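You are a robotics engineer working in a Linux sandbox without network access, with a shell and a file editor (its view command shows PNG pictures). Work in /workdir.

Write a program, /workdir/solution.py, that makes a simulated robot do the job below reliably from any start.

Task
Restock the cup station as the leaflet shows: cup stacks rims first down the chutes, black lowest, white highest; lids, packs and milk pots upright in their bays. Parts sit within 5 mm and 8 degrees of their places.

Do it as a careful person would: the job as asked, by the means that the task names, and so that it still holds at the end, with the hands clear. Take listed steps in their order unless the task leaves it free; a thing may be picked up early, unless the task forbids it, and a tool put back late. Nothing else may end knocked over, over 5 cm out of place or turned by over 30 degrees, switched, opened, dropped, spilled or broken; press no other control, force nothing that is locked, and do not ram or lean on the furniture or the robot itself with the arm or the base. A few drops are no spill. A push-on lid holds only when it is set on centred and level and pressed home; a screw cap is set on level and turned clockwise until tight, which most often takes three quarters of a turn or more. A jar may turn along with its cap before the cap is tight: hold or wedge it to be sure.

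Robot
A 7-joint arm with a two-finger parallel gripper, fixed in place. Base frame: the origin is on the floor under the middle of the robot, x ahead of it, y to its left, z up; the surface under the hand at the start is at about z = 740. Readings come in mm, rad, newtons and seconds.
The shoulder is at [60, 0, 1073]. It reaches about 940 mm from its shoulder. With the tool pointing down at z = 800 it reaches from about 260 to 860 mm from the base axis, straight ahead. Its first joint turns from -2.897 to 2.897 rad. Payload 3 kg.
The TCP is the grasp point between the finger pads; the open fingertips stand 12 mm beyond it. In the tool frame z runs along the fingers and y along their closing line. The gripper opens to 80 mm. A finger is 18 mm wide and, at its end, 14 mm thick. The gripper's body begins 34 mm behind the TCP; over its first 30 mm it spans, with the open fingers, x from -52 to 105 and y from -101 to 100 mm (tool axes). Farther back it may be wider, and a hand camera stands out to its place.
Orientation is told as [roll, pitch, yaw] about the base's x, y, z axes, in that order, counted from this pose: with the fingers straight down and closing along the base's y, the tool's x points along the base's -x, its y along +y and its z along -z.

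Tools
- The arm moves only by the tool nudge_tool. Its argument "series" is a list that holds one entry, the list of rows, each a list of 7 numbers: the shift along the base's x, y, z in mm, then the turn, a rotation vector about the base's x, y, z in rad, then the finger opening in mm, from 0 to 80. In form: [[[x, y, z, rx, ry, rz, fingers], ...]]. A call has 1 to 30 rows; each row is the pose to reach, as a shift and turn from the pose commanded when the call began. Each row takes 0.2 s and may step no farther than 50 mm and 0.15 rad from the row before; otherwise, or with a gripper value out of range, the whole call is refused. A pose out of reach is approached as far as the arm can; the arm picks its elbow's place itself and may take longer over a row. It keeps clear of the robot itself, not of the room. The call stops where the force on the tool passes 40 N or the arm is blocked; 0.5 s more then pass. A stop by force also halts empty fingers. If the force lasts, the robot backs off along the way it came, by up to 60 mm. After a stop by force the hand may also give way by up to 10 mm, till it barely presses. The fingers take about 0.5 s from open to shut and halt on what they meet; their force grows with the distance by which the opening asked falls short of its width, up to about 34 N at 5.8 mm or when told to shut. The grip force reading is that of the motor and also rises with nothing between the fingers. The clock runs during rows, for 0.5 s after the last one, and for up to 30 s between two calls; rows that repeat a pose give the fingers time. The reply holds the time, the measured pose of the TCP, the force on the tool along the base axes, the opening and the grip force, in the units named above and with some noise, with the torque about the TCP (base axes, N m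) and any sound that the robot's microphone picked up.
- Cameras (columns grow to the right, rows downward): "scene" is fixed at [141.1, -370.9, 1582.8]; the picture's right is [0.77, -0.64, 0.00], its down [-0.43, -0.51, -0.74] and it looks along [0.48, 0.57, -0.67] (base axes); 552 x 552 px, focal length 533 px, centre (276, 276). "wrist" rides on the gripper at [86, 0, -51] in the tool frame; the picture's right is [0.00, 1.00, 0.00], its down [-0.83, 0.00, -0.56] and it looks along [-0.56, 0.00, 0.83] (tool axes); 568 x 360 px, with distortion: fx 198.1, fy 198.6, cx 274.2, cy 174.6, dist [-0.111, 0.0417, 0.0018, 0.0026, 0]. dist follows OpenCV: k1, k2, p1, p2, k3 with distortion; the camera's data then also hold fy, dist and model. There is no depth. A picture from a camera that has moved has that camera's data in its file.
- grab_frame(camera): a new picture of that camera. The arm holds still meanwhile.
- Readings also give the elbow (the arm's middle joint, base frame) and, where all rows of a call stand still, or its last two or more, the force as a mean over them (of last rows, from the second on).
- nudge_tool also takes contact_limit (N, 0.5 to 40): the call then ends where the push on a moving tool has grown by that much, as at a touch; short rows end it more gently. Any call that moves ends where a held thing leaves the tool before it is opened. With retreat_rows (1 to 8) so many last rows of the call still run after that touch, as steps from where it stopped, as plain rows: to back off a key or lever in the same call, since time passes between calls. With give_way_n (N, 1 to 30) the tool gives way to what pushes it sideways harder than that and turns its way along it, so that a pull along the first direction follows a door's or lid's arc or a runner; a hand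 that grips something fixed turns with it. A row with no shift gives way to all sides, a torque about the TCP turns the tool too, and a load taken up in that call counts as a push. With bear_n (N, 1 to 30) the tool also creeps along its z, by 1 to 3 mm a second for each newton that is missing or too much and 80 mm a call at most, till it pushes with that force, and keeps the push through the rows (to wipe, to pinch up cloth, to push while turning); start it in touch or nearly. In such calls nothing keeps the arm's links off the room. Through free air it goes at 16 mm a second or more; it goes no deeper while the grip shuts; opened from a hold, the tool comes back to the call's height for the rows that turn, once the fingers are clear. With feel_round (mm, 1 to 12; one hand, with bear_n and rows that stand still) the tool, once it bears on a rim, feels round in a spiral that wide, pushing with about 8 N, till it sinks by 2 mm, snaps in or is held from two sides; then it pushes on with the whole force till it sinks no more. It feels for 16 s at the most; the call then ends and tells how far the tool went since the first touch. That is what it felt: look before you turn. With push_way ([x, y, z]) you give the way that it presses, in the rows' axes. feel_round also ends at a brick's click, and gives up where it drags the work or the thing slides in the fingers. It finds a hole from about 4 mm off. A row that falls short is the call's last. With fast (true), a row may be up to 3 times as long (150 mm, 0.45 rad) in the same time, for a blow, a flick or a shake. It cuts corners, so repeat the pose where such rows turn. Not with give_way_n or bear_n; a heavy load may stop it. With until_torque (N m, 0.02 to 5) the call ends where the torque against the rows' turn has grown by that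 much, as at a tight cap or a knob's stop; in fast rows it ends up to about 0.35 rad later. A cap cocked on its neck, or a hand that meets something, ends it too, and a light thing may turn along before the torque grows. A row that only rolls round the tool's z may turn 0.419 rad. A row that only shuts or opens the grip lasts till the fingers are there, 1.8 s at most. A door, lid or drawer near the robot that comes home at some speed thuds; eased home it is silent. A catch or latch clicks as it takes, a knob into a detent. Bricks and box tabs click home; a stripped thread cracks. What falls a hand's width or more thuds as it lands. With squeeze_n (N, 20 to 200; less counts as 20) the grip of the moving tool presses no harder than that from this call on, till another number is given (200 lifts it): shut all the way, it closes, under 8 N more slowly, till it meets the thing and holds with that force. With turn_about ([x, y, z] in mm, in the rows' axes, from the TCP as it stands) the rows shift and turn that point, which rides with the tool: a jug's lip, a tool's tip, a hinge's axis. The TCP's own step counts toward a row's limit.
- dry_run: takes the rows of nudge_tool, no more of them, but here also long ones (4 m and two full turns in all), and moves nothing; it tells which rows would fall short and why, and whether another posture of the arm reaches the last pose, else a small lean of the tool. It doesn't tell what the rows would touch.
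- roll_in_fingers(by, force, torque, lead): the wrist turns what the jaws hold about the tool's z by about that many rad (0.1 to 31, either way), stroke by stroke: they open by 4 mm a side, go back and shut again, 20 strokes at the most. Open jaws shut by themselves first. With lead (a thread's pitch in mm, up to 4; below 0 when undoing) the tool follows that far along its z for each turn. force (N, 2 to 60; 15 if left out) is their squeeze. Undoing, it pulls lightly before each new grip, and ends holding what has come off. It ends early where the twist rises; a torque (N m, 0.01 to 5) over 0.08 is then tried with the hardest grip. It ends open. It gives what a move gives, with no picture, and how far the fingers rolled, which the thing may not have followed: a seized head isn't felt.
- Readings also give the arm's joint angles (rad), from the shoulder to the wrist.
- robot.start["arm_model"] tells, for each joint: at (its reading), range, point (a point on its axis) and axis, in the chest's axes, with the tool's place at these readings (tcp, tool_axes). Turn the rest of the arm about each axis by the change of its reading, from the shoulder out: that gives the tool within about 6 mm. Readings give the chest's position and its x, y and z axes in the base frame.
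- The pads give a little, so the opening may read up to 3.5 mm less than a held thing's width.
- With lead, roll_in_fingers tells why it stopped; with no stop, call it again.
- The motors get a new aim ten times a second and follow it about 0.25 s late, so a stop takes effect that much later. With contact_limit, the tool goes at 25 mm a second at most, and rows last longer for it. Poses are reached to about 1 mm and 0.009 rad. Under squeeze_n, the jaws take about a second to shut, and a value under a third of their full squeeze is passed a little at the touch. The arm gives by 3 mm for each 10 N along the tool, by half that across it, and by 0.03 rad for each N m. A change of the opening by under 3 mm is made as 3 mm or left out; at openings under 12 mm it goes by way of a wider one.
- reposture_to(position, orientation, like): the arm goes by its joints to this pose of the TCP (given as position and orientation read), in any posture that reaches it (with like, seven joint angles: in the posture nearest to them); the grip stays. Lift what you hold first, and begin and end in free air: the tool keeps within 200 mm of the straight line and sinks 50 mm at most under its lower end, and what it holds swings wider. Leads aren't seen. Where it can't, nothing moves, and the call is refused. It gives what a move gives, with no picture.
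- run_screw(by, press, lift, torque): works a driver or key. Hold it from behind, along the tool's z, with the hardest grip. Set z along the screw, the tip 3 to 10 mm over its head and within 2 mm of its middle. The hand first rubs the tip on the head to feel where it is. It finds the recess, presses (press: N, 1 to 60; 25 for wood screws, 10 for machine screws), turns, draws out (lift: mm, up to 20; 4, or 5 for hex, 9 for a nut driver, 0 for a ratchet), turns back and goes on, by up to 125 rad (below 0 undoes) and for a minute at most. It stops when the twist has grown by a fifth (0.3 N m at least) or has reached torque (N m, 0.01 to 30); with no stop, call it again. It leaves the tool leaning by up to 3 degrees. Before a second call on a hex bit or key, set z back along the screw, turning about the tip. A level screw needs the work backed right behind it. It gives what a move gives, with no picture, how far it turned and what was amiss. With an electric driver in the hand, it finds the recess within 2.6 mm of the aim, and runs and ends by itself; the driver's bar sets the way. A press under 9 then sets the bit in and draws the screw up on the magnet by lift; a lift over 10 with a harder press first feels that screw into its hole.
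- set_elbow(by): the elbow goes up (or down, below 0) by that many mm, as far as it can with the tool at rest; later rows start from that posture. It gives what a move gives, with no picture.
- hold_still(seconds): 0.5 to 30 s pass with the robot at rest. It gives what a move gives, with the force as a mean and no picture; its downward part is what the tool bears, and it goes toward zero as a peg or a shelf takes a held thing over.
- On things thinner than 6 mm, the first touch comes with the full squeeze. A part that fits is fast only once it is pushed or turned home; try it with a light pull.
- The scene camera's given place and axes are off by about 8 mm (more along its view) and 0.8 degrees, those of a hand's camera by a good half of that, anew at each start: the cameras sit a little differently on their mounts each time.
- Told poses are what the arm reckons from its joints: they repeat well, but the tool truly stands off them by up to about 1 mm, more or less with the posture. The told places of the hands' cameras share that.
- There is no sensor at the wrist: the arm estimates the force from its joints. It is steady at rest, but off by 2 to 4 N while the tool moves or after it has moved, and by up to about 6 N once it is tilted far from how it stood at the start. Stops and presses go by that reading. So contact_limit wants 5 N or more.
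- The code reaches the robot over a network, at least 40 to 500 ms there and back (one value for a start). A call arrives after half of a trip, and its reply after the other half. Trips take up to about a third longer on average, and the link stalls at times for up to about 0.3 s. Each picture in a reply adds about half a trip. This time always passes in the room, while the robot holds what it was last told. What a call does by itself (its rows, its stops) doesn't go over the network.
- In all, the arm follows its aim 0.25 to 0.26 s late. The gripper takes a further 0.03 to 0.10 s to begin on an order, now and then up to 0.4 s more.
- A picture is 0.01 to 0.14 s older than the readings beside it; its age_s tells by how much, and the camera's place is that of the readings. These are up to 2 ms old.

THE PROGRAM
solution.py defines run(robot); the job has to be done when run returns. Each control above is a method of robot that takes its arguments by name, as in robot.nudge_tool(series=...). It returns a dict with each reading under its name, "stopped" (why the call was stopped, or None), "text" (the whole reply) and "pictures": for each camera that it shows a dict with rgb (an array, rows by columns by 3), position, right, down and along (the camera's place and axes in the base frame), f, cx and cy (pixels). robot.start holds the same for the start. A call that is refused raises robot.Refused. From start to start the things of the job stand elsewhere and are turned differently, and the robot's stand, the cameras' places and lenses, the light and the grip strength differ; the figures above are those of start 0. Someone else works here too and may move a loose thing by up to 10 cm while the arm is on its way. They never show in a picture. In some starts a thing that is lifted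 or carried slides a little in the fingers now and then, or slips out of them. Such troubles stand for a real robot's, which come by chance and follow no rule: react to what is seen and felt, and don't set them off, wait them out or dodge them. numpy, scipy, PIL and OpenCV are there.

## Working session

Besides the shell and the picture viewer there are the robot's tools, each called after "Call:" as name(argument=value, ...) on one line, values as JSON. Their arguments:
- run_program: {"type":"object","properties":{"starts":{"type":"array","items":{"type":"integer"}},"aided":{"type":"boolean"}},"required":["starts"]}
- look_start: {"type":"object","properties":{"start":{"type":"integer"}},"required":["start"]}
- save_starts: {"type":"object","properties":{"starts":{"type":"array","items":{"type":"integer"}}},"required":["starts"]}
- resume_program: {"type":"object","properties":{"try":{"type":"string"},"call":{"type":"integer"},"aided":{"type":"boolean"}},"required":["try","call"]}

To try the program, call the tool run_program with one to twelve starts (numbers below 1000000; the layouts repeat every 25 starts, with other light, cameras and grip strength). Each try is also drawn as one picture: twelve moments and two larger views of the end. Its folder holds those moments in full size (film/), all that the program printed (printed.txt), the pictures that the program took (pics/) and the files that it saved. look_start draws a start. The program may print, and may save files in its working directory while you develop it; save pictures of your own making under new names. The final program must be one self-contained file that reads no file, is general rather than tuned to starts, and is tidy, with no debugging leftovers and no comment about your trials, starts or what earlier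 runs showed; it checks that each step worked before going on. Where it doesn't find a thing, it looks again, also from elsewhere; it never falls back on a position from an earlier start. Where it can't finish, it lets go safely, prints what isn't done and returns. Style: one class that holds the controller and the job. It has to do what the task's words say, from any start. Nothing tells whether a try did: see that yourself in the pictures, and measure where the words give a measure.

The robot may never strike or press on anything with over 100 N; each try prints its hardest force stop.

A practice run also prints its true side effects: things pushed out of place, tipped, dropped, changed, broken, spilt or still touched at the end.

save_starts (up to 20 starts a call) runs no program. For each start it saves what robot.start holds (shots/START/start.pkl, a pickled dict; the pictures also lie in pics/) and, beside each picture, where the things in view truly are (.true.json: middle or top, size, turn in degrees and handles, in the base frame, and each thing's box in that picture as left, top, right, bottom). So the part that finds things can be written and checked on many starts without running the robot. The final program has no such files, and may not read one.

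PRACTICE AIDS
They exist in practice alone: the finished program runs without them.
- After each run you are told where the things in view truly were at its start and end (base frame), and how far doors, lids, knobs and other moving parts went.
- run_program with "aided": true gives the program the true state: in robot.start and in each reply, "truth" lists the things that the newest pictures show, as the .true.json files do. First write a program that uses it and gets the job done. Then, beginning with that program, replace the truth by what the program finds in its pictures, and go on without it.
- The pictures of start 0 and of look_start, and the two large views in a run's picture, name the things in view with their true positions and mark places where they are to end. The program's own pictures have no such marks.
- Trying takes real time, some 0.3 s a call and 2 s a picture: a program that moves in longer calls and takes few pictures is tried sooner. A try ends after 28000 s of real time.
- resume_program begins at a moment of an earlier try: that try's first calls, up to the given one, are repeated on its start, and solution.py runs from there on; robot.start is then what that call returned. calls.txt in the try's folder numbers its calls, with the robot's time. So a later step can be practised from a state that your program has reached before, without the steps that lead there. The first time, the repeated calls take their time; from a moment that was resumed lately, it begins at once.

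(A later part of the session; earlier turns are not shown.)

```bash
cd /workdir; cat src/a_head.py src/b_model.py src/c_cam.py
```

```text
"""Restocks the cup station as its leaflet shows.

The hand camera finds the station and the parts. Each part is then picked and
put in its place along paths that are checked against a model of the table,
and each step is verified by a picture or by the readings of the gripper.

Lengths are in mm and poses are 4 x 4 matrices. The station's frame lies on the
table under its middle, with x to the right, y to the back and z up; a part's
frame lies in the middle of its foot.
"""
from contextlib import suppress
from copy import copy
from itertools import product
from types import SimpleNamespace as Record

import cv2
import numpy as np
from numpy.linalg import inv, norm
from scipy.ndimage import gaussian_filter1d, map_coordinates
from scipy.optimize import least_squares
from scipy.sparse.csgraph import dijkstra
from scipy.spatial import ConvexHull
from scipy.spatial.transform import Rotation

X, Y, Z = np.eye(3)
DEG = np.pi / 180


def pose(shift=(0, 0, 0), turn=(0, 0, 0)):
    """Poses from shifts and rotation vectors."""
    shift, turn = np.broadcast_arrays(np.asarray(shift, float), np.asarray(turn, float))
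    result = np.zeros(shift.shape[:-1] + (4, 4))
    rotation = Rotation.from_rotvec(np.array(turn).reshape(-1, 3))
    result[..., :3, :3] = rotation.as_matrix().reshape(shift.shape + (3,))
    result[..., :3, 3] = shift
    result[..., 3, 3] = 1
    return result


def spin(axis, degrees):
    """Poses that turn about an axis."""
    return pose(turn=np.multiply.outer(np.multiply(degrees, DEG), axis))


def carry(frames, points):
    """Points of a frame, or of several frames, in the parent's axes."""
    points = np.asarray(points, float)
    return points @ frames[..., :3, :3].swapaxes(-1, -2) + frames[..., None, :3, 3]


def difference(start, end):
    """The shift and the rotation vector that lead from one pose to another."""
    turn = end[..., :3, :3] @ start[..., :3, :3].swapaxes(-1, -2)
    axis = turn[..., [2, 0, 1], [1, 2, 0]] - turn[..., [1, 2, 0], [2, 0, 1]]
    angle = np.arctan2(norm(axis, axis=-1), np.einsum("...ii", turn) - 1)
    return end[..., :3, 3] - start[..., :3, 3], unit(axis) * angle[..., None]


def apart(first, second):
    """How unlike two poses are: their distance, with a mm added for each degree."""
    shift, turn = difference(first, second)
    return norm(shift, axis=-1) + norm(turn, axis=-1) / DEG


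def unit(vectors):
    return vectors / (norm(vectors, axis=-1, keepdims=True) + 1e-12)


def lattice(xs, ys, zs):
    return np.array(list(product(xs, ys, zs)), float)


def ring(radius, z, count=16):
    angles = np.arange(count) * 2 * np.pi / count
    return np.c_[radius * np.cos(angles), radius * np.sin(angles), np.full(count, z)]


def bounded(corners, planes):
    return Record(corners=corners, planes=planes, low=corners.min(0), high=corners.max(0))


def solid(*corners):
    """The convex solid round some points; bevel planes make distances true at its edges."""
    corners = np.vstack(corners)
    bevels = unit(np.delete(lattice(*[(-1, 0, 1)] * 3), 13, axis=0))
    normals = np.unique(np.vstack([ConvexHull(corners).equations[:, :3], bevels]).round(6), axis=0)
    return bounded(corners, np.c_[normals, -(corners @ normals.T).max(0)])


def block(xs, ys, zs):
    return solid(lattice(xs, ys, zs))


def moved(frame, solids):
    back = inv(frame)
    return [bounded(carry(frame, s.corners), s.planes @ back) for s in solids]


def skin(solids, step):
    """Points that cover the surface of some solids."""
    points = []
    for s in solids:
        for a, b, c in s.corners[ConvexHull(s.corners).simplices]:
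            n = int(max(norm(b - a), norm(c - a), norm(c - b)) / step * 2) + 1
            u, v = np.mgrid[:n + 1, :n + 1].reshape(2, -1, 1) / n
            points.append((a + u * (b - a) + v * (c - a))[(u + v)[:, 0] < 1.001])
    points = np.vstack([s.corners for s in solids] + points)
    return points[np.unique((points / step).round(), axis=0, return_index=True)[1]]


def clearance(points, solids, limit):
    """For each set of points, how far it stays from the solids, up to a limit."""
    least = np.full(len(points), float(limit))
    points = np.ascontiguousarray(points.transpose(2, 0, 1), np.float32)
    low, high = points.min(2).T, points.max(2).T
    for s in solids:
        floor, top = np.float32(s.low - limit), np.float32(s.high + limit)
        sets = np.flatnonzero(((high > floor) & (low < top)).all(1) & (least > -5))
        if len(sets):
            near = points[:, sets]
            rows, columns = np.nonzero(((near > floor[:, None, None]) & (near < top[:, None, None])).all(0))
            planes = np.float32(s.planes)
            gaps = (planes[:, :3] @ near[:, rows, columns] + planes[:, 3:]).max(0)
            np.minimum.at(least, sets[rows], gaps.astype(float))
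    return least


def hidden(eye, points, solids):
    """Which of the points a solid hides from the eye."""
    low, high = np.vstack([points, eye]).min(0), np.vstack([points, eye]).max(0)
    result = np.zeros(len(points), bool)
    for s in solids:
        if (s.low <= high).all() and (s.high >= low).all():
            rate = (points - eye) @ s.planes[:, :3].T + 1e-9
            cross = -(s.planes @ np.r_[eye, 1]) / rate
            enter, leave = np.where(rate < 0, cross, 0).max(1), np.where(rate > 0, cross, np.inf).min(1)
            result |= enter < np.minimum(leave, 0.985)
    return result


def blur(image, width):
    return cv2.GaussianBlur(image, (0, 0), width)


def sample(image, pixels):
    """The values of a picture between its pixels."""
    if image.ndim == 3:
        return np.stack([sample(image[..., k], pixels) for k in range(image.shape[2])], -1)
    return map_coordinates(image, [pixels[..., 1], pixels[..., 0]], order=1, mode="nearest")


def edge(corners, contrast=0, step=4.0, closed=True):
    """Samples along a line that has its inside on the left, as seen by the camera.

    Each row holds a point, the line's direction and the contrast: 1 where the
    inside is the lighter, -1 where it is the darker and 0 where it may be either.
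    """
    corners = np.asarray(corners, float)
    if closed:
        corners = np.vstack([corners, corners[:1]])
    legs = np.diff(corners, axis=0)
    ends = np.cumsum(norm(legs, axis=1))
    count = max(2, int(ends[-1] / step))
    along = (np.arange(count) + 0.5) * ends[-1] / count
    leg = np.searchsorted(ends, along)
    way = unit(legs[leg])
    return np.c_[corners[leg + 1] - way * (ends[leg] - along)[:, None], way, np.full(count, contrast)]


def silhouette(corners, eye, contrast=0, step=4.0):
    """The outline of a convex body as seen from a point."""
    ahead = unit(corners.mean(0) - eye)
    right = unit(np.cross(ahead, (0.1, 0.2, 1)))
    rays = corners - eye
    flat = rays @ np.array([right, np.cross(right, ahead)]).T / np.maximum(rays @ ahead, 1)[:, None]
    return edge(corners[ConvexHull(flat).vertices], contrast, step)


TABLE = 740.0
AMPLE_ROOM, LEAST_ROOM = 12, 2
PICK_GAP, RELEASE_GAP = 16, 7
LIKENESS = 0.3
PATIENCE = 12
SAG = 0.22
NEAR = 230
PROBES = pose([(0, 0, 0), (0, 0, 0), (1.5, 0, 0), (-1.5, 0, 0), (0, 1.5, 0), (0, -1.5, 0)])
NEARBY = pose(lattice(range(-3, 4), range(-3, 4), [0]))
DOWN = spin(Y, 180)
LEVERS = np.array([600, 600, 450, 450, 250, 250, 100])

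# The hand, in the tool's frame.
CAMERA = np.array([86.0, 0, -51])
PADS = pose(8 * Z)
FINGER = [block((-9, 9), (0, 14), (-7, 12)),
          solid(lattice((-9, 9), (0, 14), [-7]), lattice((-10.5, 10.5), (8, 26), (-24, -35)))]
PALM = [solid(lattice((-18, 18), (-94, 94), [-35]), lattice((-21, 21), (-101, 101), [-46]),
              lattice((-27, 27), (-103, 103), [-75]), lattice((-32, 32), (-100, 103), [-115])),
        block((-52, -26), (-16, 16), (-82, -46)),
        solid(lattice((78, 98), (-15, 15), [-44]), lattice((68, 106), (-15, 15), [-60]),
              lattice((50, 102), (-15, 15), [-80]), lattice((28, 50), (-6, 6), [-100])),
        block((-35, 35), (-92, -30), (-145, -110)),
        solid(ring(46, -98), ring(46, -285))]
FINGER_POINTS = skin(FINGER, 5)
PALM_POINTS = np.vstack([skin(PALM[:3], 9), skin(PALM[3:], 22)])

# The station.
TOWER_FACES = (-206.2, -141.4, 141.4, 206.2)
TOWER_SIDE = ((-102.4, 8), (-102.2, 81), (-92.4, 89), (-41.8, 98.7), (-35.3, 106),
              (-53.8, 128.6), (-44.5, 137), (4.7, 146), (13, 154.3),
              (-6.4, 176.4), (3.4, 185), (52.2, 193.6), (108.8, 147.7), (108.7, 8))
TIERS = (TOWER_SIDE[:4] + ((108.7, 99), (108.7, 8)),
         TOWER_SIDE[5:8] + ((108.8, 147.7), (108.7, 50), (12, 50)),
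         TOWER_SIDE[9:13] + ((60, 100),))
TOWERS = [solid([(x, y, z) for x in faces for y, z in tier])
          for faces in (TOWER_FACES[:2], TOWER_FACES[2:]) for tier in TIERS]
PLATE_TOP = 20.2
PLATE = block((-105, 105), (-108.3, -62.5), (0, PLATE_TOP))
PACK_BAYS = block((-105.5, 105.5), (10.5, 63), (0, 76.5))
LID_BAYS = ([block((x - 1.2, x + 1.2), (-60, 11), (0, 36.5)) for x in (-104, -34.6, 34.6, 104)]
            + [block((-105, 105), (-60, -57.5), (0, 36.5))])
FOOT = block((-208.8, 208.8), (-112, 109), (0, 7.4))
STATION = TOWERS + [PACK_BAYS, PLATE, FOOT] + LID_BAYS
CORE = TOWERS + LID_BAYS + [FOOT, solid(PACK_BAYS.corners * (1, 1, 0.68))]
STATION_POINTS = skin(STATION, 15)
DIVIDER = pose((0, 36.7, 74.5)) @ spin(Z, 90) @ DOWN
WELL_RADIUS = 17.1
WELLS = lattice((-74.85, -24.95, 24.95, 74.85), [-85.9], [PLATE_TOP])

# The pictures of the station and of the table round it: a point, the camera's distance, side and tilt.
STATION_SHOTS = [((0, -86, 20), *shot) for shot in (
    (310, 0, 0), (290, -70, 20), (290, 70, 20), (340, 125, 5), (230, 0, 20), (330, 0, -20), (340, -125, 5))]
TABLE_SPOTS = [(x, y, 50) for x, y in (
    (-400, 150), (-400, -60), (-300, -230), (0, -230), (0, 100), (300, -230), (400, -60), (400, 150))]
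SCAN_TURNS = (50, -50)

# The shelf with the leaflet, from the middle of its front edge, and the walls round the table.
SHELF_BOARD = block((-229.5, 229.5), (0, 239), (88.5, 101))
LEAFLET = np.array([(-210, 23, 104.7), (210, 23, 104.7), (210, 171, 361.5), (-210, 171, 361.5)])
SHELF = [SHELF_BOARD, solid(LEAFLET, LEAFLET * (1, 0, 1) + 210 * Y)]
SHELF += [block((x - 8, x + 8), (8, 230), (0, 89)) for x in (-200, 200)]
SHELF_ZONE = solid([(x, y, z) for x in (-330, 330)
                    for y, z in ((120, 0), (120, 130), (300, 390), (500, 390), (500, 0))])
WALLS = [block((-900, 900), (300, 600), (0, 1200)),
         block((-1000, -690), (-300, 600), (0, 1200)), block((690, 1000), (-300, 600), (0, 1200))]

# Paints: ranges of lightness and of warmth (red less blue), both against the table's colour.
BLACK = (0, 0.24, -0.45, 0.3)
GLOSSY_BLACK = (0, 0.4, -0.5, 0.3)
BROWN = (0.18, 0.55, 0.4, 0.85)
WHITE = (0.5, 3, -0.17, 0.15)
PALE = (0.25, 3, -0.25, 0.25)
GREY = (0.28, 1.2, -0.17, 0.22)
WOOD = (0.28, 1.0, 0.17, 0.58)
YELLOW = (0.15, 0.8, 0.6, 2)
GOLD = (0, 0.55, 0.3, 2)
NAVY = (0, 0.55, -3, -0.35)
BLUE = (0.35, 3, -2, -0.2)


def turned(*profile):
    """A round solid from pairs of radius and height."""
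    return solid(*(ring(radius, z, 36) for radius, z in profile))


def facing(points, normals):
    """A patch of surface: rows of a point and its normal."""
    return np.c_[points, unit(np.broadcast_to(normals, points.shape))]


def rests(height, *ways):
    """The poses in which a part comes to rest over the origin: upright, or turned with its middle so high."""
    return [np.eye(4)] + [pose(Z * z, DEG * turn) @ pose(-Z * height / 2) for turn, z in ways]


def band(radius, *heights):
    points = np.vstack([ring(radius, z) for z in heights])
    return facing(points, points * (1, 1, 0) / radius + 0.1 * Z)


CUP = Record(name="cup stack", height=135.5, width=44, gaps=(37, 50), taper=0.214, disc=(19.1, 135.5), sure=0.5,
             solids=[solid(ring(28.6, 0), ring(28.6, 70), ring(19.5, 135.5))],
             bodies=[turned((28, 0), (28, 68)), turned((26.2, 69), (19.1, 135.5))],
             marks=[ring(19.1, 135.5, 36), ring(17.9, 135.5, 36)], rests=rests(135.5, (98 * Y, 28)))
LID = Record(name="lid stack", height=45.5, width=61, gaps=(54, 65), taper=0, disc=(25.5, 45), sure=0.5,
             solids=[solid(ring(31, 0), ring(31, 39), ring(25.5, 45.5))],
             bodies=[turned((30.2, 0), (30.4, 38)), turned((26.9, 39), (25, 45.5))],
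             marks=[ring(25, 45.5, 36)], rests=rests(45.5, (90 * Y, 30.3)))
POT = Record(name="pot", height=26, width=38, gaps=(27, 42), taper=0, disc=(16.7, 25.9), sure=0.55,
             solids=[solid(ring(14, 0), ring(19.4, 22), ring(19.4, 26))],
             bodies=[turned((14.1, 0), (17.3, 24.5)), turned((18.7, 25.2), (18.8, 26))],
             marks=[ring(16.75, 26, 36), ring(14, 0, 36)], rests=rests(26, (80 * Y, 16.2), (180 * Y, 13)))
BOX = block((-14.25, 14.25), (-21.65, 21.65), (0, 58))
FILLING = block((-11.5, 11.5), (-18.5, 18.5), (58, 99))
PACK = Record(name="pack", height=99, width=37, gaps=(16, 46), taper=0, disc=None, sure=0.75,
              solids=[BOX, FILLING], bodies=[BOX, FILLING], marks=[BOX.corners[[1, 5, 7, 3]]],
              rests=rests(99, (90 * Y, 14.25), (90 * X, 21.65)))
BOX_SIDES = np.vstack([facing(lattice([14.5 * side], (-14, 0, 14), (12, 26, 40)), side * X) for side in (-1, 1)]
                      + [facing(lattice((-8, 0, 8), [22 * side], (8, 16, 24)), side * Y) for side in (-1, 1)])
FILLING_CORE = facing(lattice((-5, 5), (-9, 0, 9), (68, 80)), 0 * Z)
LID_FACES = np.vstack([facing(ring(15, 45.5), Z), band(30.5, 25)])
for shape in (CUP, LID, POT, PACK):
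    shape.points = skin(shape.solids, 10)
    shape.range = solid(ring(125, 0), ring(125, shape.height))


def sort(name, kind, count, seated, patches, ragged=False):
    """A sort of part, with how well its edges show in its place; those of a ragged filling tell nothing."""
    return Record(name=f"{name} {kind.name}", kind=kind, count=count, seated=seated, patches=patches,
                  outlined=kind.bodies[:1] if ragged else kind.bodies)


CUPS = [sort(name, CUP, 2, 0.55, [(band(23, 90, 105, 120), paint), (facing(ring(9, 135), Z), WHITE)])
        for name, paint in (("black", BLACK), ("brown", BROWN), ("white", WHITE))]
PACKS = [sort("stirrer", PACK, 2, 0.45, [(BOX_SIDES, GREY), (FILLING_CORE, WOOD)]),
         sort("sugar", PACK, 2, 0.45, [(BOX_SIDES, YELLOW), (FILLING_CORE, GOLD)], ragged=True),
         sort("coffee", PACK, 2, 0.45, [(BOX_SIDES, NAVY), (FILLING_CORE, NAVY)], ragged=True)]
LIDS = [sort("black", LID, 2, 0.45, [(LID_FACES, GLOSSY_BLACK)]), sort("white", LID, 1, 0.63, [(LID_FACES, WHITE)])]
MILK = sort("milk", POT, 4, 0.65, [(facing(ring(13, 26), Z), BLUE), (band(15, 7), PALE)])
SORTS = CUPS + PACKS + LIDS + [MILK]

# How each kind is handled: the levels at which it may be held, the leans of the hand, its turns
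# about its own axis, how deep its place is, and the poses over its seat at which it is let go.
ROUND = np.arange(0, 360, 6)
HANDLING = {
    CUP.name: Record(levels=(110, 122), leans=(0, 15, 30, 45, -15, -30, 60, 75), turns=ROUND, depth=100,
                     releases=[(0, pose((0, 3.2, 2)))]),
    PACK.name: Record(levels=(74, 86), leans=(0, 10, -10, 20, -20, 32, -32), turns=(0, 180), depth=25,
                      releases=[(0, pose(Z))]),
    LID.name: Record(levels=(35,), leans=(0, -20, 20, -30, 30, 45), turns=ROUND, depth=29,
                     releases=[(0.2 * drop, pose(Z * drop)) for drop in (8, 15, 20, 24, 28)]
                     + [(5 + 0.15 * norm(slant), pose(28.5 * Z, DEG * np.array(slant)) @ pose(-4.5 * Z))
                        for slant in ((8, 8, 0), (8, -8, 0), (11, 11, 0), (11, -11, 0))]),
    POT.name: Record(levels=(23,), leans=(0, 15, -15, 25, -25, 35, -35), turns=ROUND, depth=9,
                     releases=[(0.4 * drop, pose(Z * drop)) for drop in (3, 6, 9, 12)])}

# The leans at which a part is taken to be stood up, and those at which it is taken to be laid elsewhere.
STANDING_LEANS = (0, 12, -12, 25, -25, 37, -37, 45, 53, -50, 65, 80)
LAYING_LEANS = (75, 90, 105, 130, 138, -75, -105, -130)

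# What belongs where, step by step as in the leaflet.
STEPS = [[(cups, pose((x, y, z)) @ spin(X, 45) @ pose((0, 29.1, -99.7)))
          for cups, (y, z) in zip(CUPS, ((-102, 81), (-54, 129), (-6, 177)))] for x in (-173.8, 173.8)]
STEPS += [[(PACKS[k // 2], pose(((k - 2.5) * 34.7, 37, 52))) for k in (0, 1, 5, 4, 2, 3)],
          [(LIDS[x == 0], pose((x, -22.8, 8))) for x in (-69.5, 69.5, 0)],
          [(MILK, pose((x, y, 11))) for x, y, _ in WELLS[[0, 3, 1, 2]]]]

class Setback(Exception):
    """A step did not work out."""


class NoWay(Setback):
    """The arm cannot get to where it should."""


class Restocker:
    """The controller and the job."""

    def __init__(self, robot):
        self.robot = robot
        self.reading = robot.start
        self.opening = 80.0
        self.mount = inv(self.tool()) @ self.told(robot.start["pictures"]["wrist"])
        self.station = None
        self.home = None
        self.unsure = False
        self.shelf = []
        self.parts = []
        self.lost = []
        self.held = None
        self.errand = None
        self.way_out = []
        self.setbacks = 0
        self.bumps = []
        self.scans = 0
        self.close_ups = []
        self.empty_views = []
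        self.steps = [[Record(sort=sort, seat=seat, part=None) for sort, seat in step] for step in STEPS]
        self.slots = sum(self.steps, [])
        self.random = np.random.default_rng(0)
        self.learn_arm(robot.start)

    # ----- pictures -----

    @staticmethod
    def told(picture):
        """The pose that a picture gives for its camera."""
        axes = np.array([picture[name] for name in ("right", "down", "along")], float).T
        return pose(picture["position"], Rotation.from_matrix(axes).as_rotvec())

    def view(self, picture, on_hand=True):
        """A picture with its camera and a mask of what the hand leaves free."""
        rgb = np.asarray(picture["rgb"], np.float32)
        view = Record(rgb=rgb, grey=rgb.mean(2), told=self.told(picture), on_hand=on_hand, tool=self.tool(),
                      focus=np.array([picture["f"], picture.get("fy", picture["f"])]),
                      centre=np.array([picture["cx"], picture["cy"]]),
                      lens=picture.get("dist", [0] * 5), tones=None,
                      joints=self.joints(), free=np.ones(rgb.shape[:2], np.uint8))
        smooth = blur(rgb, 0.9)
        view.smooth, view.slopes = smooth, np.stack(np.gradient(smooth, axis=(1, 0)), -1)
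        view.grain = max(1.5, 2 * float(np.median(norm(view.slopes, axis=(2, 3)))))
        if on_hand:
            palm = block((-18, 21), (-101, 101), (-46, -35))
            view.free = self.beside(view, moved(view.tool, self.fingers(self.reading["grip_width"]) + [palm]))
        view.free = cv2.erode(view.free, np.ones((9, 9) if on_hand else (3, 3)), borderValue=0)
        return view

    def beside(self, view, solids):
        """A mask of the free pixels on which none of some solids falls."""
        mask = view.free.copy()
        for s in solids:
            cv2.fillConvexPoly(mask, cv2.convexHull(self.project(view, skin([s], 25)).astype(np.int32)), 0)
        return mask

    def look(self):
        if self.held:
            self.held.pose = self.tool() @ self.held.hold
        return self.view(self.robot.grab_frame(camera="wrist")["pictures"]["wrist"])

    def eye(self, view):
        """The camera's pose; that of the hand's camera follows from its measured mount."""
        return view.tool @ self.mount if view.on_hand else view.told

    def project(self, view, points):
        eye = self.eye(view)
        local = (points - eye[:3, 3]) @ eye[:3, :3]
        x, y = np.moveaxis(np.clip(local[..., :2] / np.maximum(local[..., 2:], 1e-3), -4, 4), -1, 0)
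        k1, k2, p1, p2, k3 = view.lens
        r = x * x + y * y
        gain = 1 + r * (k1 + r * (k2 + r * k3))
        bent = np.stack([x * gain + 2 * p1 * x * y + p2 * (r + 2 * x * x),
                         y * gain + 2 * p2 * x * y + p1 * (r + 2 * y * y)], -1)
        return bent * view.focus + view.centre

    def flatten(self, view, image, points):
        """The picture as it falls on a grid of points, and where it is valid."""
        pixels = self.project(view, points).astype(np.float32)
        return (cv2.remap(image, pixels, None, cv2.INTER_LINEAR, borderMode=cv2.BORDER_REPLICATE),
                cv2.remap(view.free, pixels, None, cv2.INTER_NEAREST) > 0)

    @staticmethod
    def floor_grid(frame, xs, ys, z):
        """A level grid of points in a frame, with y along the rows."""
        return carry(frame, np.stack(np.broadcast_arrays(xs[None], ys[:, None], z), -1))

    @staticmethod
    def fingers(opening):
        return [s for side in (0, 180)
                for s in moved(spin(Z, side) @ pose(Y * opening / 2), FINGER)]

    # ----- matching models to pictures -----

    def cast(self, view, frames, edges):
        """Where edge samples fall in a picture, and the direction toward their inside."""
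        pixels = self.project(view, carry(frames, edges[:, :3]))
        way = unit(self.project(view, carry(frames, edges[:, :3] + 0.3 * edges[:, 3:6])) - pixels)
        return pixels, way[..., ::-1] * (1, -1)

    @staticmethod
    def pick_pixels(image, pixels):
        columns = np.clip(pixels[..., 0] + 0.5, 0, image.shape[1] - 1).astype(int)
        rows = np.clip(pixels[..., 1] + 0.5, 0, image.shape[0] - 1).astype(int)
        return image[rows, columns]

    def in_sight(self, view, points, solids):
        seen = self.pick_pixels(view.free, self.project(view, points)) > 0
        return seen & ~hidden(self.eye(view)[:3, 3], points, solids)

    def agreement(self, view, frames, edges):
        """For each pose of a model, how well each of its samples lies on an edge, up to 1."""
        pixels, inward = self.cast(view, frames, edges)
        slopes = self.pick_pixels(view.slopes, pixels)
        across = np.einsum("...cd,...d->...c", slopes, inward)
        power = (slopes ** 2).sum((-1, -2))
        fit = (across ** 2).sum(-1) / (power + 1e-9)
        score = (2 * fit - 1) * power / (power + view.grain ** 2)
        score = np.where(across.sum(-1) * edges[:, 6] < 0, np.minimum(score, 0), score)
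        return np.maximum(score, -0.2) * self.pick_pixels(view.free, pixels)

    def seek(self, views, model, frame, trials):
        """Of some poses near a frame, the one at which a model's edges fit best, with its score."""
        total, count = np.zeros(len(trials)), 0
        for view in views:
            edges = model(view, frame)
            count += len(edges)
            for first in range(0, len(trials) if len(edges) else 0, 1000):
                batch = slice(first, first + 1000)
                total[batch] += self.agreement(view, trials[batch], edges).sum(1)
        return total.max() / max(count, 20), trials[total.argmax()]

    def trace(self, view, frame, edges, reach):
        """The nearest edges in a picture: their pixels, normals and trust."""
        pixels, inward = self.cast(view, frame, edges)
        steps = np.arange(-reach - 0.5, reach + 0.51, 0.25)
        line = pixels[:, None] + steps[:, None] * inward[:, None]
        side = 0.8 * inward[:, None, ::-1] * (1, -1)
        profile = sum(sample(view.rgb, line + k * side) for k in (-1, 0, 1)) / 3
        slope = gaussian_filter1d(profile[:, 4:] - profile[:, :-4], 1.2, axis=1, mode="nearest")
        strength = norm(slope, axis=2) * (slope.sum(2) * edges[:, 6:] >= 0)
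        peak = np.zeros(strength.shape, bool)
        peak[:, 1:-1] = (strength[:, 1:-1] > strength[:, :-2]) & (strength[:, 1:-1] >= strength[:, 2:])
        liking = peak * strength * np.exp(-(steps[2:-2] / reach) ** 2)
        best = np.clip(liking.argmax(1), 1, strength.shape[1] - 2)
        before, at, after = (strength[np.arange(len(best)), best + k] for k in (-1, 0, 1))
        offset = steps[best + 2] + 0.125 * (before - after) / np.minimum(before - 2 * at + after, -1e-6)
        trust = peak.any(1) * np.clip(at / (3 * view.grain) - 0.4, 0, 1)
        return pixels + (offset * (trust > 0))[:, None] * inward, inward, trust

    def fit(self, views, model, place, slack, reaches=(4, 2.5, 1.5, 1.5)):
        """The numbers that lay a model's edges on those in the pictures.

        place(numbers) gives the model's pose, model(view, pose) its edges in sight, and
        slack how far each number may be expected to lie from zero.
        """
        slack = np.asarray(slack, float)
        numbers = np.zeros(len(slack))
        for reach in reaches:
            frame = place(numbers)
            matches = []
            for view in views:
                edges = model(view, frame)
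                if len(edges):
                    matches.append((view, edges[:, :3], *self.trace(view, frame, edges, reach)))

            def misses(values):
                trial = place(values)
                gaps = [((self.project(view, carry(trial, points)) - pixels) * normals).sum(1)
                        for view, points, pixels, normals, _ in matches]
                return np.concatenate([*gaps, values / slack])

            trust = np.concatenate([*(match[4] for match in matches), np.ones(len(slack))])
            for _ in range(5):
                miss = misses(numbers)
                rates = np.transpose([misses(numbers + step) - miss for step in np.diag(slack * 0.01)])
                weights = trust / (1 + (miss / (0.25 * reach)) ** 2)
                weights[-len(slack):] = 1
                normal = rates.T * weights
                numbers = numbers - np.linalg.solve(normal @ rates, normal @ miss) * slack * 0.01
        miss = misses(numbers)[:-len(slack)]
        return numbers, float((trust[:-len(slack)] * (np.abs(miss) < 0.8)).sum() / max(len(miss), 1))
```

```bash
cd /workdir; cat src/d_arm.py src/e_path.py src/f_station.py
```

```text
    # ----- the arm -----

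    def tool(self):
        """The measured pose of the tool."""
        turn = Rotation.from_euler("xyz", self.reading["orientation"]).as_rotvec()
        return pose(self.reading["position"], turn) @ DOWN

    def joints(self):
        return np.array(self.reading["joint angles"], float)

    def learn_arm(self, start):
        model = start["arm_model"]
        chest = pose(start["chest position"])
        chest[:3, :3] = np.array(start["chest axes"]).T
        tool = pose(model["tcp"], Rotation.from_matrix(np.array(model["tool_axes"]).T).as_rotvec())
        low, high = np.array(model["range"], float).T
        points = carry(chest, model["point"])
        axes = unit(np.array(model["axis"]) @ chest[:3, :3].T)
        twists = np.zeros((7, 4, 4))
        twists[:, :3, :3] = np.cross(np.eye(3), axes[:, None])
        twists[:, :3, 3] = np.cross(points, axes)
        self.arm = Record(rest=np.array(model["at"]), low=low, high=high, tool=chest @ tool,
                          points=points, axes=axes, twists=twists)
        self.shoulder = points[1]

    def forward(self, joints):
        """The tool's poses and each joint's place and axis, for rows of joint angles."""
        arm, angles = self.arm, (joints - self.arm.rest)[..., None, None]
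        links = np.eye(4) + np.sin(angles) * arm.twists + (1 - np.cos(angles)) * (arm.twists @ arm.twists)
        for k in range(1, 7):
            links[:, k] = links[:, k - 1] @ links[:, k]
        turns = links[..., :3, :3]
        points = (turns @ arm.points[..., None])[..., 0] + links[..., :3, 3]
        return links[:, 6] @ arm.tool, points, (turns @ arm.axes[..., None])[..., 0]

    def inverse(self, tools, joints, rounds=14):
        """Joint angles near given ones for some tool poses, and which of them are reached."""
        low, high = self.arm.low + 0.06, self.arm.high - 0.06
        joints = first = np.clip(np.broadcast_to(joints, (len(tools), 7)), low, high)
        for left in range(rounds, 0, -1):
            reached, points, axes = self.forward(joints)
            shift, turn = difference(reached, tools)
            error = np.c_[shift / 300, turn]
            levers = np.cross(axes, reached[:, None, :3, 3] - points) / 300
            jacobian = np.concatenate([levers, axes], 2).swapaxes(1, 2)
            ease = np.clip(np.minimum(joints - low, high - joints) / 0.25, 0.02, 1)
            weighted = jacobian * (ease * [1, 1, 0.3, 1, 1, 1, 1])[:, None]
            wish = np.zeros_like(joints)
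            if left > 9:
                wish += (np.maximum(low + 0.35 - joints, 0) - np.maximum(joints - high + 0.35, 0)) / 2
                wish[:, 2] += 0.15 * (first - joints)[:, 2]
            wanted = error[..., None] - jacobian @ wish[..., None]
            pull = np.linalg.solve(weighted @ jacobian.swapaxes(1, 2) + 3e-4 * np.eye(6), wanted)
            step = wish + (weighted.swapaxes(1, 2) @ pull)[..., 0]
            step /= np.maximum(1, 2 * np.abs(step).max(1, keepdims=True))
            joints = np.clip(joints + step, low, high)
        return joints, norm(error, axis=1) < 0.003

    def postures(self, tools, elbow=0):
        """Joint angles for tool poses, with the elbow up, or out to one side and the wrist turned over."""
        wrist = tools[:, :3, 3] - 200 * tools[:, :3, 2] - self.shoulder
        seed = [-elbow, 0.7, 1.1 * elbow, 2.3, -2.2 * elbow, 0.8, 0] if elbow else [0, 0.3, 0, 1.9, 0, 0.9, 0]
        joints = np.tile(seed, (len(tools), 1))
        joints[:, 0] += np.arctan2(wrist[:, 1], wrist[:, 0])
        rest = inv(self.forward(joints)[0]) @ tools
        roll = np.arctan2(rest[:, 1, 0] - rest[:, 0, 1], rest[:, 0, 0] + rest[:, 1, 1])
        least = (self.arm.low[6] + self.arm.high[6]) / 2 - np.pi
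        joints[:, 6] = (roll - least) % (2 * np.pi) + least
        return self.inverse(tools, joints, 30)

    def strain(self, joints):
        """How near the joints are to their limits: 0 when far, over 1 when too near."""
        spare = np.minimum(joints - self.arm.low, self.arm.high - joints).min(-1)
        return np.clip((0.4 - spare) / 0.3, 0, None)

    def heed(self, reading):
        """Takes in a reply, and notices when the load is gone."""
        self.reading, part = reading, self.held
        if part and reading["stopped"]:
            part.jolted = True
        if part and ("left the tool" in str(reading["stopped"]) or reading["grip_width"] < 12):
            self.held = None
            self.forget(part)
            raise Setback(f"the {part.sort.name} slipped out of the fingers")

    def send(self, rows, **options):
        rows = [[float(value) for value in row] + [float(self.opening)] for row in rows]
        self.heed(self.robot.nudge_tool(series=[rows], **options))

    def glide(self, goal, touch=None):
        """Moves the tool straight to a pose, till a touch if asked; tells whether it arrived."""
        shift, turn = difference(self.tool(), goal)
        stride = 5 if touch else 22 if self.held else 30
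        count = int(np.clip(max(norm(shift) / stride, norm(turn) / 0.08), 0, 28)) + 2
        shares = np.arange(1, count + 1) / count
        if not touch:
            shares = (shares + (1 - np.cos(np.pi * shares)) / 2) / 2
        self.send(np.outer(shares, np.r_[shift, turn]), **({"contact_limit": touch} if touch else {}))
        return not self.reading["stopped"] and norm(difference(self.tool(), goal)[0]) < 3

    def settle(self, goal):
        """Takes out what is left between the measured pose and the goal."""
        for _ in range(4):
            shift, turn = difference(self.tool(), goal)
            if norm(shift) < 0.35 and norm(turn) < 0.003:
                break
            self.glide(goal)

    def grip(self, opening):
        """Opens the fingers, or shuts them gently; returns the gap between them."""
        self.opening = opening
        self.send(np.zeros((2, 6)), squeeze_n=20)
        return self.reading["grip_width"]

    def swing(self, joints, stride=1.0):
        """Moves by the joints, in legs short enough to keep to the checked way."""
        start = self.joints()
        legs = int(np.max(np.abs(joints - start) / [1.0, 0.8, 0.8, 1.2, 1.2, 1.2, 3.0]) / stride) + 1
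        for via in np.linspace(start, joints, legs + 1)[1:]:
            tool = self.forward(via[None])[0][0]
            angles = Rotation.from_matrix((tool @ DOWN)[:3, :3]).as_euler("xyz")
            try:
                self.heed(self.robot.reposture_to(
                    position=tool[:3, 3].tolist(), orientation=angles.tolist(), like=via.tolist()))
            except self.robot.Refused as refusal:
                if stride < 1:
                    raise NoWay(f"the arm refuses a move: {refusal}") from refusal
                return self.swing(joints, 0.3)
            if self.reading["stopped"]:
                raise Setback(f"the arm was stopped: {self.reading['stopped']}")

    # ----- free paths -----

    def obstacles(self, without=None, layer=0):
        """All solids in the robot's frame, the table first; a layer on it may stand for loose parts."""
        column = ring(115, 0) + self.shoulder * (1, 1, 0)
        solids = [block((-2000, 2000), (-2000, 2000), (0, TABLE + layer)),
                  solid(column, column + Z * (self.shoulder[2] + 110))]
        return solids + moved(self.station, STATION) + self.shelf + self.part_solids(without or self.held)

    def part_solids(self, without=None):
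        return [s for part in self.parts if part is not without for s in moved(part.pose, part.kind.solids)]

    @staticmethod
    def hand_points(opening):
        finger = FINGER_POINTS + Y * opening / 2
        return np.vstack([PALM_POINTS, finger, finger * (1, -1, 1)])

    def moving_points(self):
        """The hand and its load, with room for the load to slide, in the tool's frame."""
        points = self.hand_points(self.reading["grip_width"])
        if self.held:
            kind = self.held.kind
            load = np.vstack([kind.points, kind.points[kind.points[:, 2] < 1] - SAG * kind.height * Z])
            points = np.vstack([points, carry(self.held.hold, load)])
        return points

    def arm_room(self, joints, solids):
        """How far the forearm and the wrist stay from the solids."""
        _, points, axes = self.forward(joints)
        forearm = points[:, 5:6] - np.arange(0, 400, 35)[:, None] * axes[:, 4:5]
        flank = [forearm[:, :5] + side * axes[:, 5:6] for side in (40, 75)]
        centres = np.concatenate([forearm, *flank, (points[:, 5:6] + points[:, 6:]) / 2], 1)
        return clearance(centres, solids[:1] + solids[2:], 100) - 57

    def layer(self):
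        """The height of the tallest part that may still stand anywhere on the table."""
        return max([slot.sort.kind.height for slot in self.slots if not slot.part], default=CUP.height)

    def doubts(self):
        """Where loose parts may have been moved to unseen; the empty hand keeps over the whole table."""
        if not self.held:
            return self.obstacles(layer=self.layer())[:1]
        return [s for part in self.loose() if norm((part.pose - self.tool())[:2, 3]) > NEAR
                for s in moved(pose(part.pose[:3, 3]), [part.kind.range])]

    def detours(self, start, goal, count):
        """Joint angles by way of which the arm may get round something between two postures."""
        bases = np.linspace(start, goal, 3)
        tools = self.forward(bases)[0]
        inward = unit((self.shoulder - tools[:, :3, 3]) * (1, 1, 0))
        steps = [pose(Z * rise + inward * pull) @ tools
                 for rise, pull in product((0, 45, 100, 170, 260), (0, 60, 130, 210, -70))][1:]
        near, reached = self.inverse(np.concatenate(steps), np.tile(bases, (len(steps), 1)), 18)
        far = start + (goal - start) * self.random.random((count, 7))
        far[:, [1, 3, 5]] += self.random.uniform((-0.9, -1.2, -0.2), (0.2, 0.2, 0.6), (count, 3))
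        return np.vstack([near[reached], far])

    def lane(self, start, goal):
        """Joint angles, between two postures, that carry the load upright round the station's front."""
        bases, hold = np.linspace(start, goal, 4), self.held.hold
        loads = self.forward(bases)[0] @ hold
        axes = loads[:, :3, 2]
        upright = pose(turn=unit(np.cross(axes, Z)) * np.arccos(np.clip(axes[:, 2:], -1, 1))) @ loads
        upright[:, :3, 3] = 0
        spots = np.vstack([lattice(range(-320, 321, 80), (-135, -175), [0]), lattice((-270, 270), (-70, 30), [0])])
        spots = np.vstack([carry(self.station, spots), ring(90, TABLE, 8) + loads[0, :3, 3] * (1, 1, 0)])
        heights = SAG * self.held.kind.height + np.array([22, 48, 70, 120, 165])
        spots = (spots[:, None] + np.outer(heights, Z)).reshape(-1, 3)
        tools = (pose(spots)[:, None] @ upright @ inv(hold)).reshape(-1, 4, 4)
        joints, reached = self.inverse(tools, np.tile(bases, (len(spots), 1)), 22)
        return joints[reached]

    def hazards(self, stops):
        """For the legs between all stops, their length weighed by how bad it would be to lose the load.

        It is safest upright and low over the open table, away from the table's edge.
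        """
        loads, half = inv(self.station) @ self.forward(stops)[0] @ self.held.hold, self.held.kind.height / 2
        states = np.c_[carry(loads, [half * Z])[:, 0], np.arccos(np.clip(loads[:, 2, 2], -1, 1)) / DEG]
        legs, total = states[:, None] - states, 0
        for share in np.arange(0.05, 1, 0.1):
            x, y, z, tilt = np.moveaxis(states + share * legs, -1, 0)
            x = np.abs(x)
            over, behind = (x < 240) & (y > -120), (x < 260) & (y > np.where(x < 120, 60, -40))
            total += (z - half) / 25 + np.minimum(tilt / 8, 3) + 4 * over + 8 * behind + np.maximum(-170 - y, 0) / 10
        return norm(legs, axis=2) * np.maximum(total / 10, 1)

    def route(self, goal, margin, count):
        """The stops of a short way to some joint angles that is clear and safe for a load, or None."""
        stops, points = np.array([self.joints(), goal]), self.moving_points()
        solids, doubts = self.obstacles(), self.doubts()

        def room(joints, points):
            cloud = carry(self.forward(joints)[0], points)
            return np.c_[np.minimum(clearance(cloud, solids, 20), self.arm_room(joints, solids)),
                         clearance(cloud, doubts, 20)]

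        ends, spare = self.forward(stops)[0][:, :3, 3], room(stops, points)

        def clear(joints, points):
            away = norm(self.forward(joints)[0][:, None, :3, 3] - ends, axis=2)
            needed = (spare - (2, 10) + away[..., None] * margin / (180, 45)).min(1)
            return (room(joints, points) >= np.minimum(margin, needed)).all(1)

        def passable(first, last):
            way = np.linspace(first, last, int(norm((last - first) * LEVERS) / 15) + 2)
            return clear(way[::3], points[::8]).all() and clear(way, points).all()

        if not self.held and passable(*stops):
            return [goal]
        detours = np.vstack([self.detours(*stops, count)] + ([self.lane(*stops)] if self.held else []))
        detours = detours[self.strain(detours) < 1]
        stops = np.vstack([stops, detours[clear(detours, points[::3])]])
        costs = norm((stops[:, None] - stops) * LEVERS, axis=2) + 80
        if self.held:
            costs += self.hazards(stops) + costs ** 2 / 1500 + 200
        places, checked = self.forward(stops)[0][:, :3, 3], set()
        while (before := dijkstra(costs, indices=1, return_predecessors=True)[1])[0] >= 0:
            chain = [0]
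            while chain[-1] != 1:
                chain.append(before[chain[-1]])
            for leg in zip(chain, chain[1:]):
                if leg not in checked and not passable(*stops[list(leg)]):
                    alike = np.outer(*(norm(places - places[end], axis=1) < 40 for end in leg))
                    costs[alike | alike.T] *= 1.15
                    costs[leg] = costs[leg[::-1]] = 0
                    break
                checked.add(leg)
            else:
                return list(stops[chain[1:]])
        return None

    def find_route(self, goal):
        for margin, count in ((18, 60), (12, 120), (7, 200)):
            if stops := self.route(goal, margin, count):
                return stops
        raise NoWay("there is no free way for the arm")

    def travel(self, goal):
        for joints in self.find_route(goal):
            self.swing(joints)

    def vantages(self, point, distance, side, tilt):
        """Postures that aim the camera at a point, best first.

        The camera stands to the given side of the hand, in degrees from the station's
        front. The later postures lean, in case the first are too near to something.
        """
        sight = spin(Y, -20)[:3, 2]
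        outward = unit((point - self.shoulder) * (1, 1, 0))
        leans, sides = np.array(list(product((0, 12, -12, 24, 36, 48), (0, 25, -25)))).T
        upright = pose(turn=difference(np.eye(4), self.station)[1]) @ spin(Z, 90 + side + sides)
        tools = (pose(point) @ spin(np.cross(outward, Z), leans) @ upright @ spin(Y, tilt) @ DOWN
                 @ pose(-distance * sight - CAMERA))
        joints, reached = self.postures(tools)
        return joints[reached & (self.strain(joints) < 1)]

    def look_from(self, joints, margin):
        """A list with a picture from the first of some postures that is clear; empty if none can be had."""
        if len(joints):
            solids = self.obstacles(layer=self.layer())
            room = clearance(carry(self.forward(joints)[0], self.moving_points()), solids, 40)
            for posture in joints[np.minimum(room, self.arm_room(joints, solids)) > margin][:1]:
                with suppress(NoWay):
                    self.travel(posture)
                    return [self.look()]
        return []

    def look_at(self, point, distance, side, tilt=20):
        """A list with a picture of a point of the station's frame, or an empty one."""
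        return self.look_from(self.vantages(carry(self.station, [point])[0], distance, side, tilt), 25)

    # ----- finding the station -----

    def guess_station(self, views):
        """The likeliest poses of the dark station on the light table, best first."""
        step = 8
        xs, ys = np.arange(-200, 1200, step), np.arange(-1100, 1100, step)
        both = (-185, -175, -165, 165, 175, 185)
        layers = ((0, 0.7, lattice(range(-220, 221, 10), (-135, -125), [0])),
                  (0, 0.3, lattice((-235, 235), range(-120, 0, 10), [0])),
                  (PLATE_TOP, 0.7, lattice(range(-95, 96, 10), (-95, -85, -75), [0])),
                  (PLATE_TOP, -0.4, lattice(range(-95, 96, 10), (-45, -25, -5), [0])),
                  (PLATE_TOP, -0.4, lattice((-135, -125, 125, 135), range(-95, 0, 10), [0])),
                  (70, -0.3, lattice(range(-95, 96, 10), (20, 35, 50), [0])),
                  (70, -0.4, lattice(both, range(-90, 100, 15), [0])),
                  (150, -0.2, lattice(both, range(0, 100, 15), [0])))
        maps = {z: 0 for z, _, _ in layers}
        for view, z in product(views, maps):
            light = np.minimum(view.grey / np.percentile(view.grey, 90), 0.7) - 0.4
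            light, valid = self.flatten(view, light, self.floor_grid(pose(Z * TABLE), xs, ys, z))
            maps[z] = maps[z] + blur(light * valid, 0.7) / len(views)
        found = []
        for yaw in range(0, 360, 4):
            score = 0
            for z, weight, points in layers:
                kernel = np.zeros((71, 71), np.float32)
                cells = (carry(spin(Z, yaw), points) / step).round().astype(int) + 35
                np.add.at(kernel, (cells[:, 1], cells[:, 0]), weight / len(points))
                score += cv2.filter2D(maps[z], -1, kernel, borderType=cv2.BORDER_CONSTANT)
            facing = (xs * np.sin(yaw * DEG) - ys[:, None] * np.cos(yaw * DEG)) < -200
            _, best, _, (column, row) = cv2.minMaxLoc(score * facing)
            found.append((best, pose((xs[column], ys[row], TABLE)) @ spin(Z, yaw)))
        return sorted(found, key=lambda entry: -entry[0])

    def station_edges(self, view, frame):
        """The edges of the milk plate and its wells, the foot and the towers that are in sight."""
        eye = carry(inv(frame), [self.eye(view)[:3, 3]])[0]
        rims = np.vstack([edge(ring(WELL_RADIUS, 0, 48)[::-1] + well, 1) for well in WELLS])
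        level = np.vstack([rims, edge(PLATE.corners[[1, 5, 7, 3]], 1)])
        facing = (np.cross(level[:, 3:6], Z) * unit(eye - level[:, :3])).sum(1)
        foot = silhouette(FOOT.corners, eye, -1, 8)
        edges = np.vstack([level[np.r_[facing[:len(rims)] > -0.1, facing[len(rims):] < 0]],
                           foot[~hidden(eye, foot[:, :3], [PLATE])]])
        edges = edges[~hidden(eye, edges[:, :3], TOWERS + [PACK_BAYS] + LID_BAYS)]
        for x, side in zip(TOWER_FACES, (-X, X, -X, X)):
            line = edge([(x, y, z) for y, z in TOWER_SIDE], -1, 6, closed=False)
            rim, toward = np.cross(X, line[:, 3:6]), eye - line[:, :3]
            line[:, 3:6] *= np.sign((np.cross(line[:, 3:6], toward) * (rim + side)).sum(1))[:, None]
            grazed = (toward @ side > 0) != ((toward * rim).sum(1) > 0)
            backed = hidden(eye, eye + 4 * (2.5 * (rim + side) - toward), TOWERS + [PACK_BAYS])
            edges = np.vstack([edges, line[grazed & ~backed]])
        return edges[self.in_sight(view, carry(frame, edges[:, :3]), self.part_solids())]

    def seek_station(self, view, span, degrees):
        """The pose near the one believed at which the station's edges fit a picture best."""
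        shifts = np.arange(-span, span + 1, 2.5)
        turns = spin(Z, np.arange(-degrees, degrees + 0.1, 1.25))
        steps = (pose(lattice(shifts, shifts, [0]))[:, None] @ turns).reshape(-1, 4, 4)
        return self.seek([view], lambda *seen: self.station_edges(*seen)[::3], self.station,
                         self.station @ steps)

    def shift_station(self, frame):
        """Takes the station, with all that is in it, to stand level at a new pose."""
        self.station = pose((*frame[:2, 3], TABLE), Z * np.arctan2(frame[1, 0], frame[0, 0]))
        for slot in self.slots:
            if slot.part:
                slot.part.pose = self.station @ slot.seat

    def fit_station(self, views):
        """The station's pose as some pictures show it, and how well it fits."""
        def place(numbers):
            return self.station @ pose(numbers[:3], Z * numbers[3])

        numbers, quality = self.fit(views, self.station_edges, place, (2, 2, 1, 0.01))
        return place(numbers), quality

    def sight_station(self, view):
        """The station's pose by one picture, which has to bear out the one believed."""
        frame, quality = self.fit_station([view])
        if quality < 0.25 or apart(frame, self.station) > 5:
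            self.unsure = True
            raise Setback("the station is not quite where it was")
        return frame

    def locate_station(self):
        """Looks where the station stands now."""
        views = [view for shot in STATION_SHOTS[:3] for view in self.look_at(*shot)]
        for span in (15, 100) if views else []:
            before = self.station
            self.shift_station(self.seek_station(views[0], span, 7.5)[1])
            frame, quality = self.fit_station(views)
            self.shift_station(frame if quality > 0.3 else before)
            if quality > 0.3:
                self.unsure = False
                return
        raise Setback("the station cannot be made out")

    def calibrate(self, views):
        """Finds the station's pose and the error of the camera's mount together."""
        slack = np.array([4, 4, 4, 0.012, 0.012, 0.012, 10, 10, 0.05])
        marks = np.vstack([WELLS, lattice((-170, 170), [-60], [100])])
        start, mount = self.station, self.mount

        def place(numbers):
            self.mount = mount @ pose(numbers[:3], numbers[3:6])
            self.station = start @ pose((*numbers[6:8], 0), Z * numbers[8])
            return self.station

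        def misses(numbers):
            points = carry(place(numbers), marks)
            return np.concatenate([*((self.project(view, points) - seen).ravel()
                                     for view, seen in sightings), numbers / slack])

        rough = np.zeros(9)
        for span in (25, 10):
            sightings = [(view, self.project(view, carry(self.seek_station(view, span, 1.25)[1], marks)))
                         for view in views]
            rough = least_squares(misses, rough, loss="cauchy", f_scale=2, x_scale=slack).x
            place(rough)
        fine, quality = self.fit(views, self.station_edges, lambda numbers: place(rough + numbers), slack)
        place(rough + fine)
        return quality

    def find_shelf(self, views):
        """Places the shelf by its own and the leaflet's edges."""
        towers = moved(self.station, TOWERS)

        def model(view, frame):
            eye = carry(inv(frame), [self.eye(view)[:3, 3]])[0]
            board = silhouette(SHELF_BOARD.corners, eye, 0, 12)
            edges = np.vstack([board[~hidden(eye, board[:, :3], SHELF[1:2])], edge(LEAFLET, 1, 12)])
            return edges[self.in_sight(view, carry(frame, edges[:, :3]), towers)]

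        def place(numbers):
            return frame @ pose((*numbers[:2], 0), Z * numbers[2])

        frame = self.station @ pose(Y * 175)
        for xs, ys, yaws in (([0], range(-60, 91, 3), range(-12, 13)), (range(-120, 121, 3), [0], [0]),
                             (range(-4, 5, 2), range(-4, 5, 2), np.arange(-1, 1.1, 0.5))):
            steps = (pose(lattice(xs, ys, [0]))[:, None] @ spin(Z, yaws)).reshape(-1, 4, 4)
            frame = self.seek(views, model, frame, frame @ steps)[1]
        self.shelf = moved(place(self.fit(views, model, place, (3, 3, 0.02))[0]), SHELF + WALLS)
```

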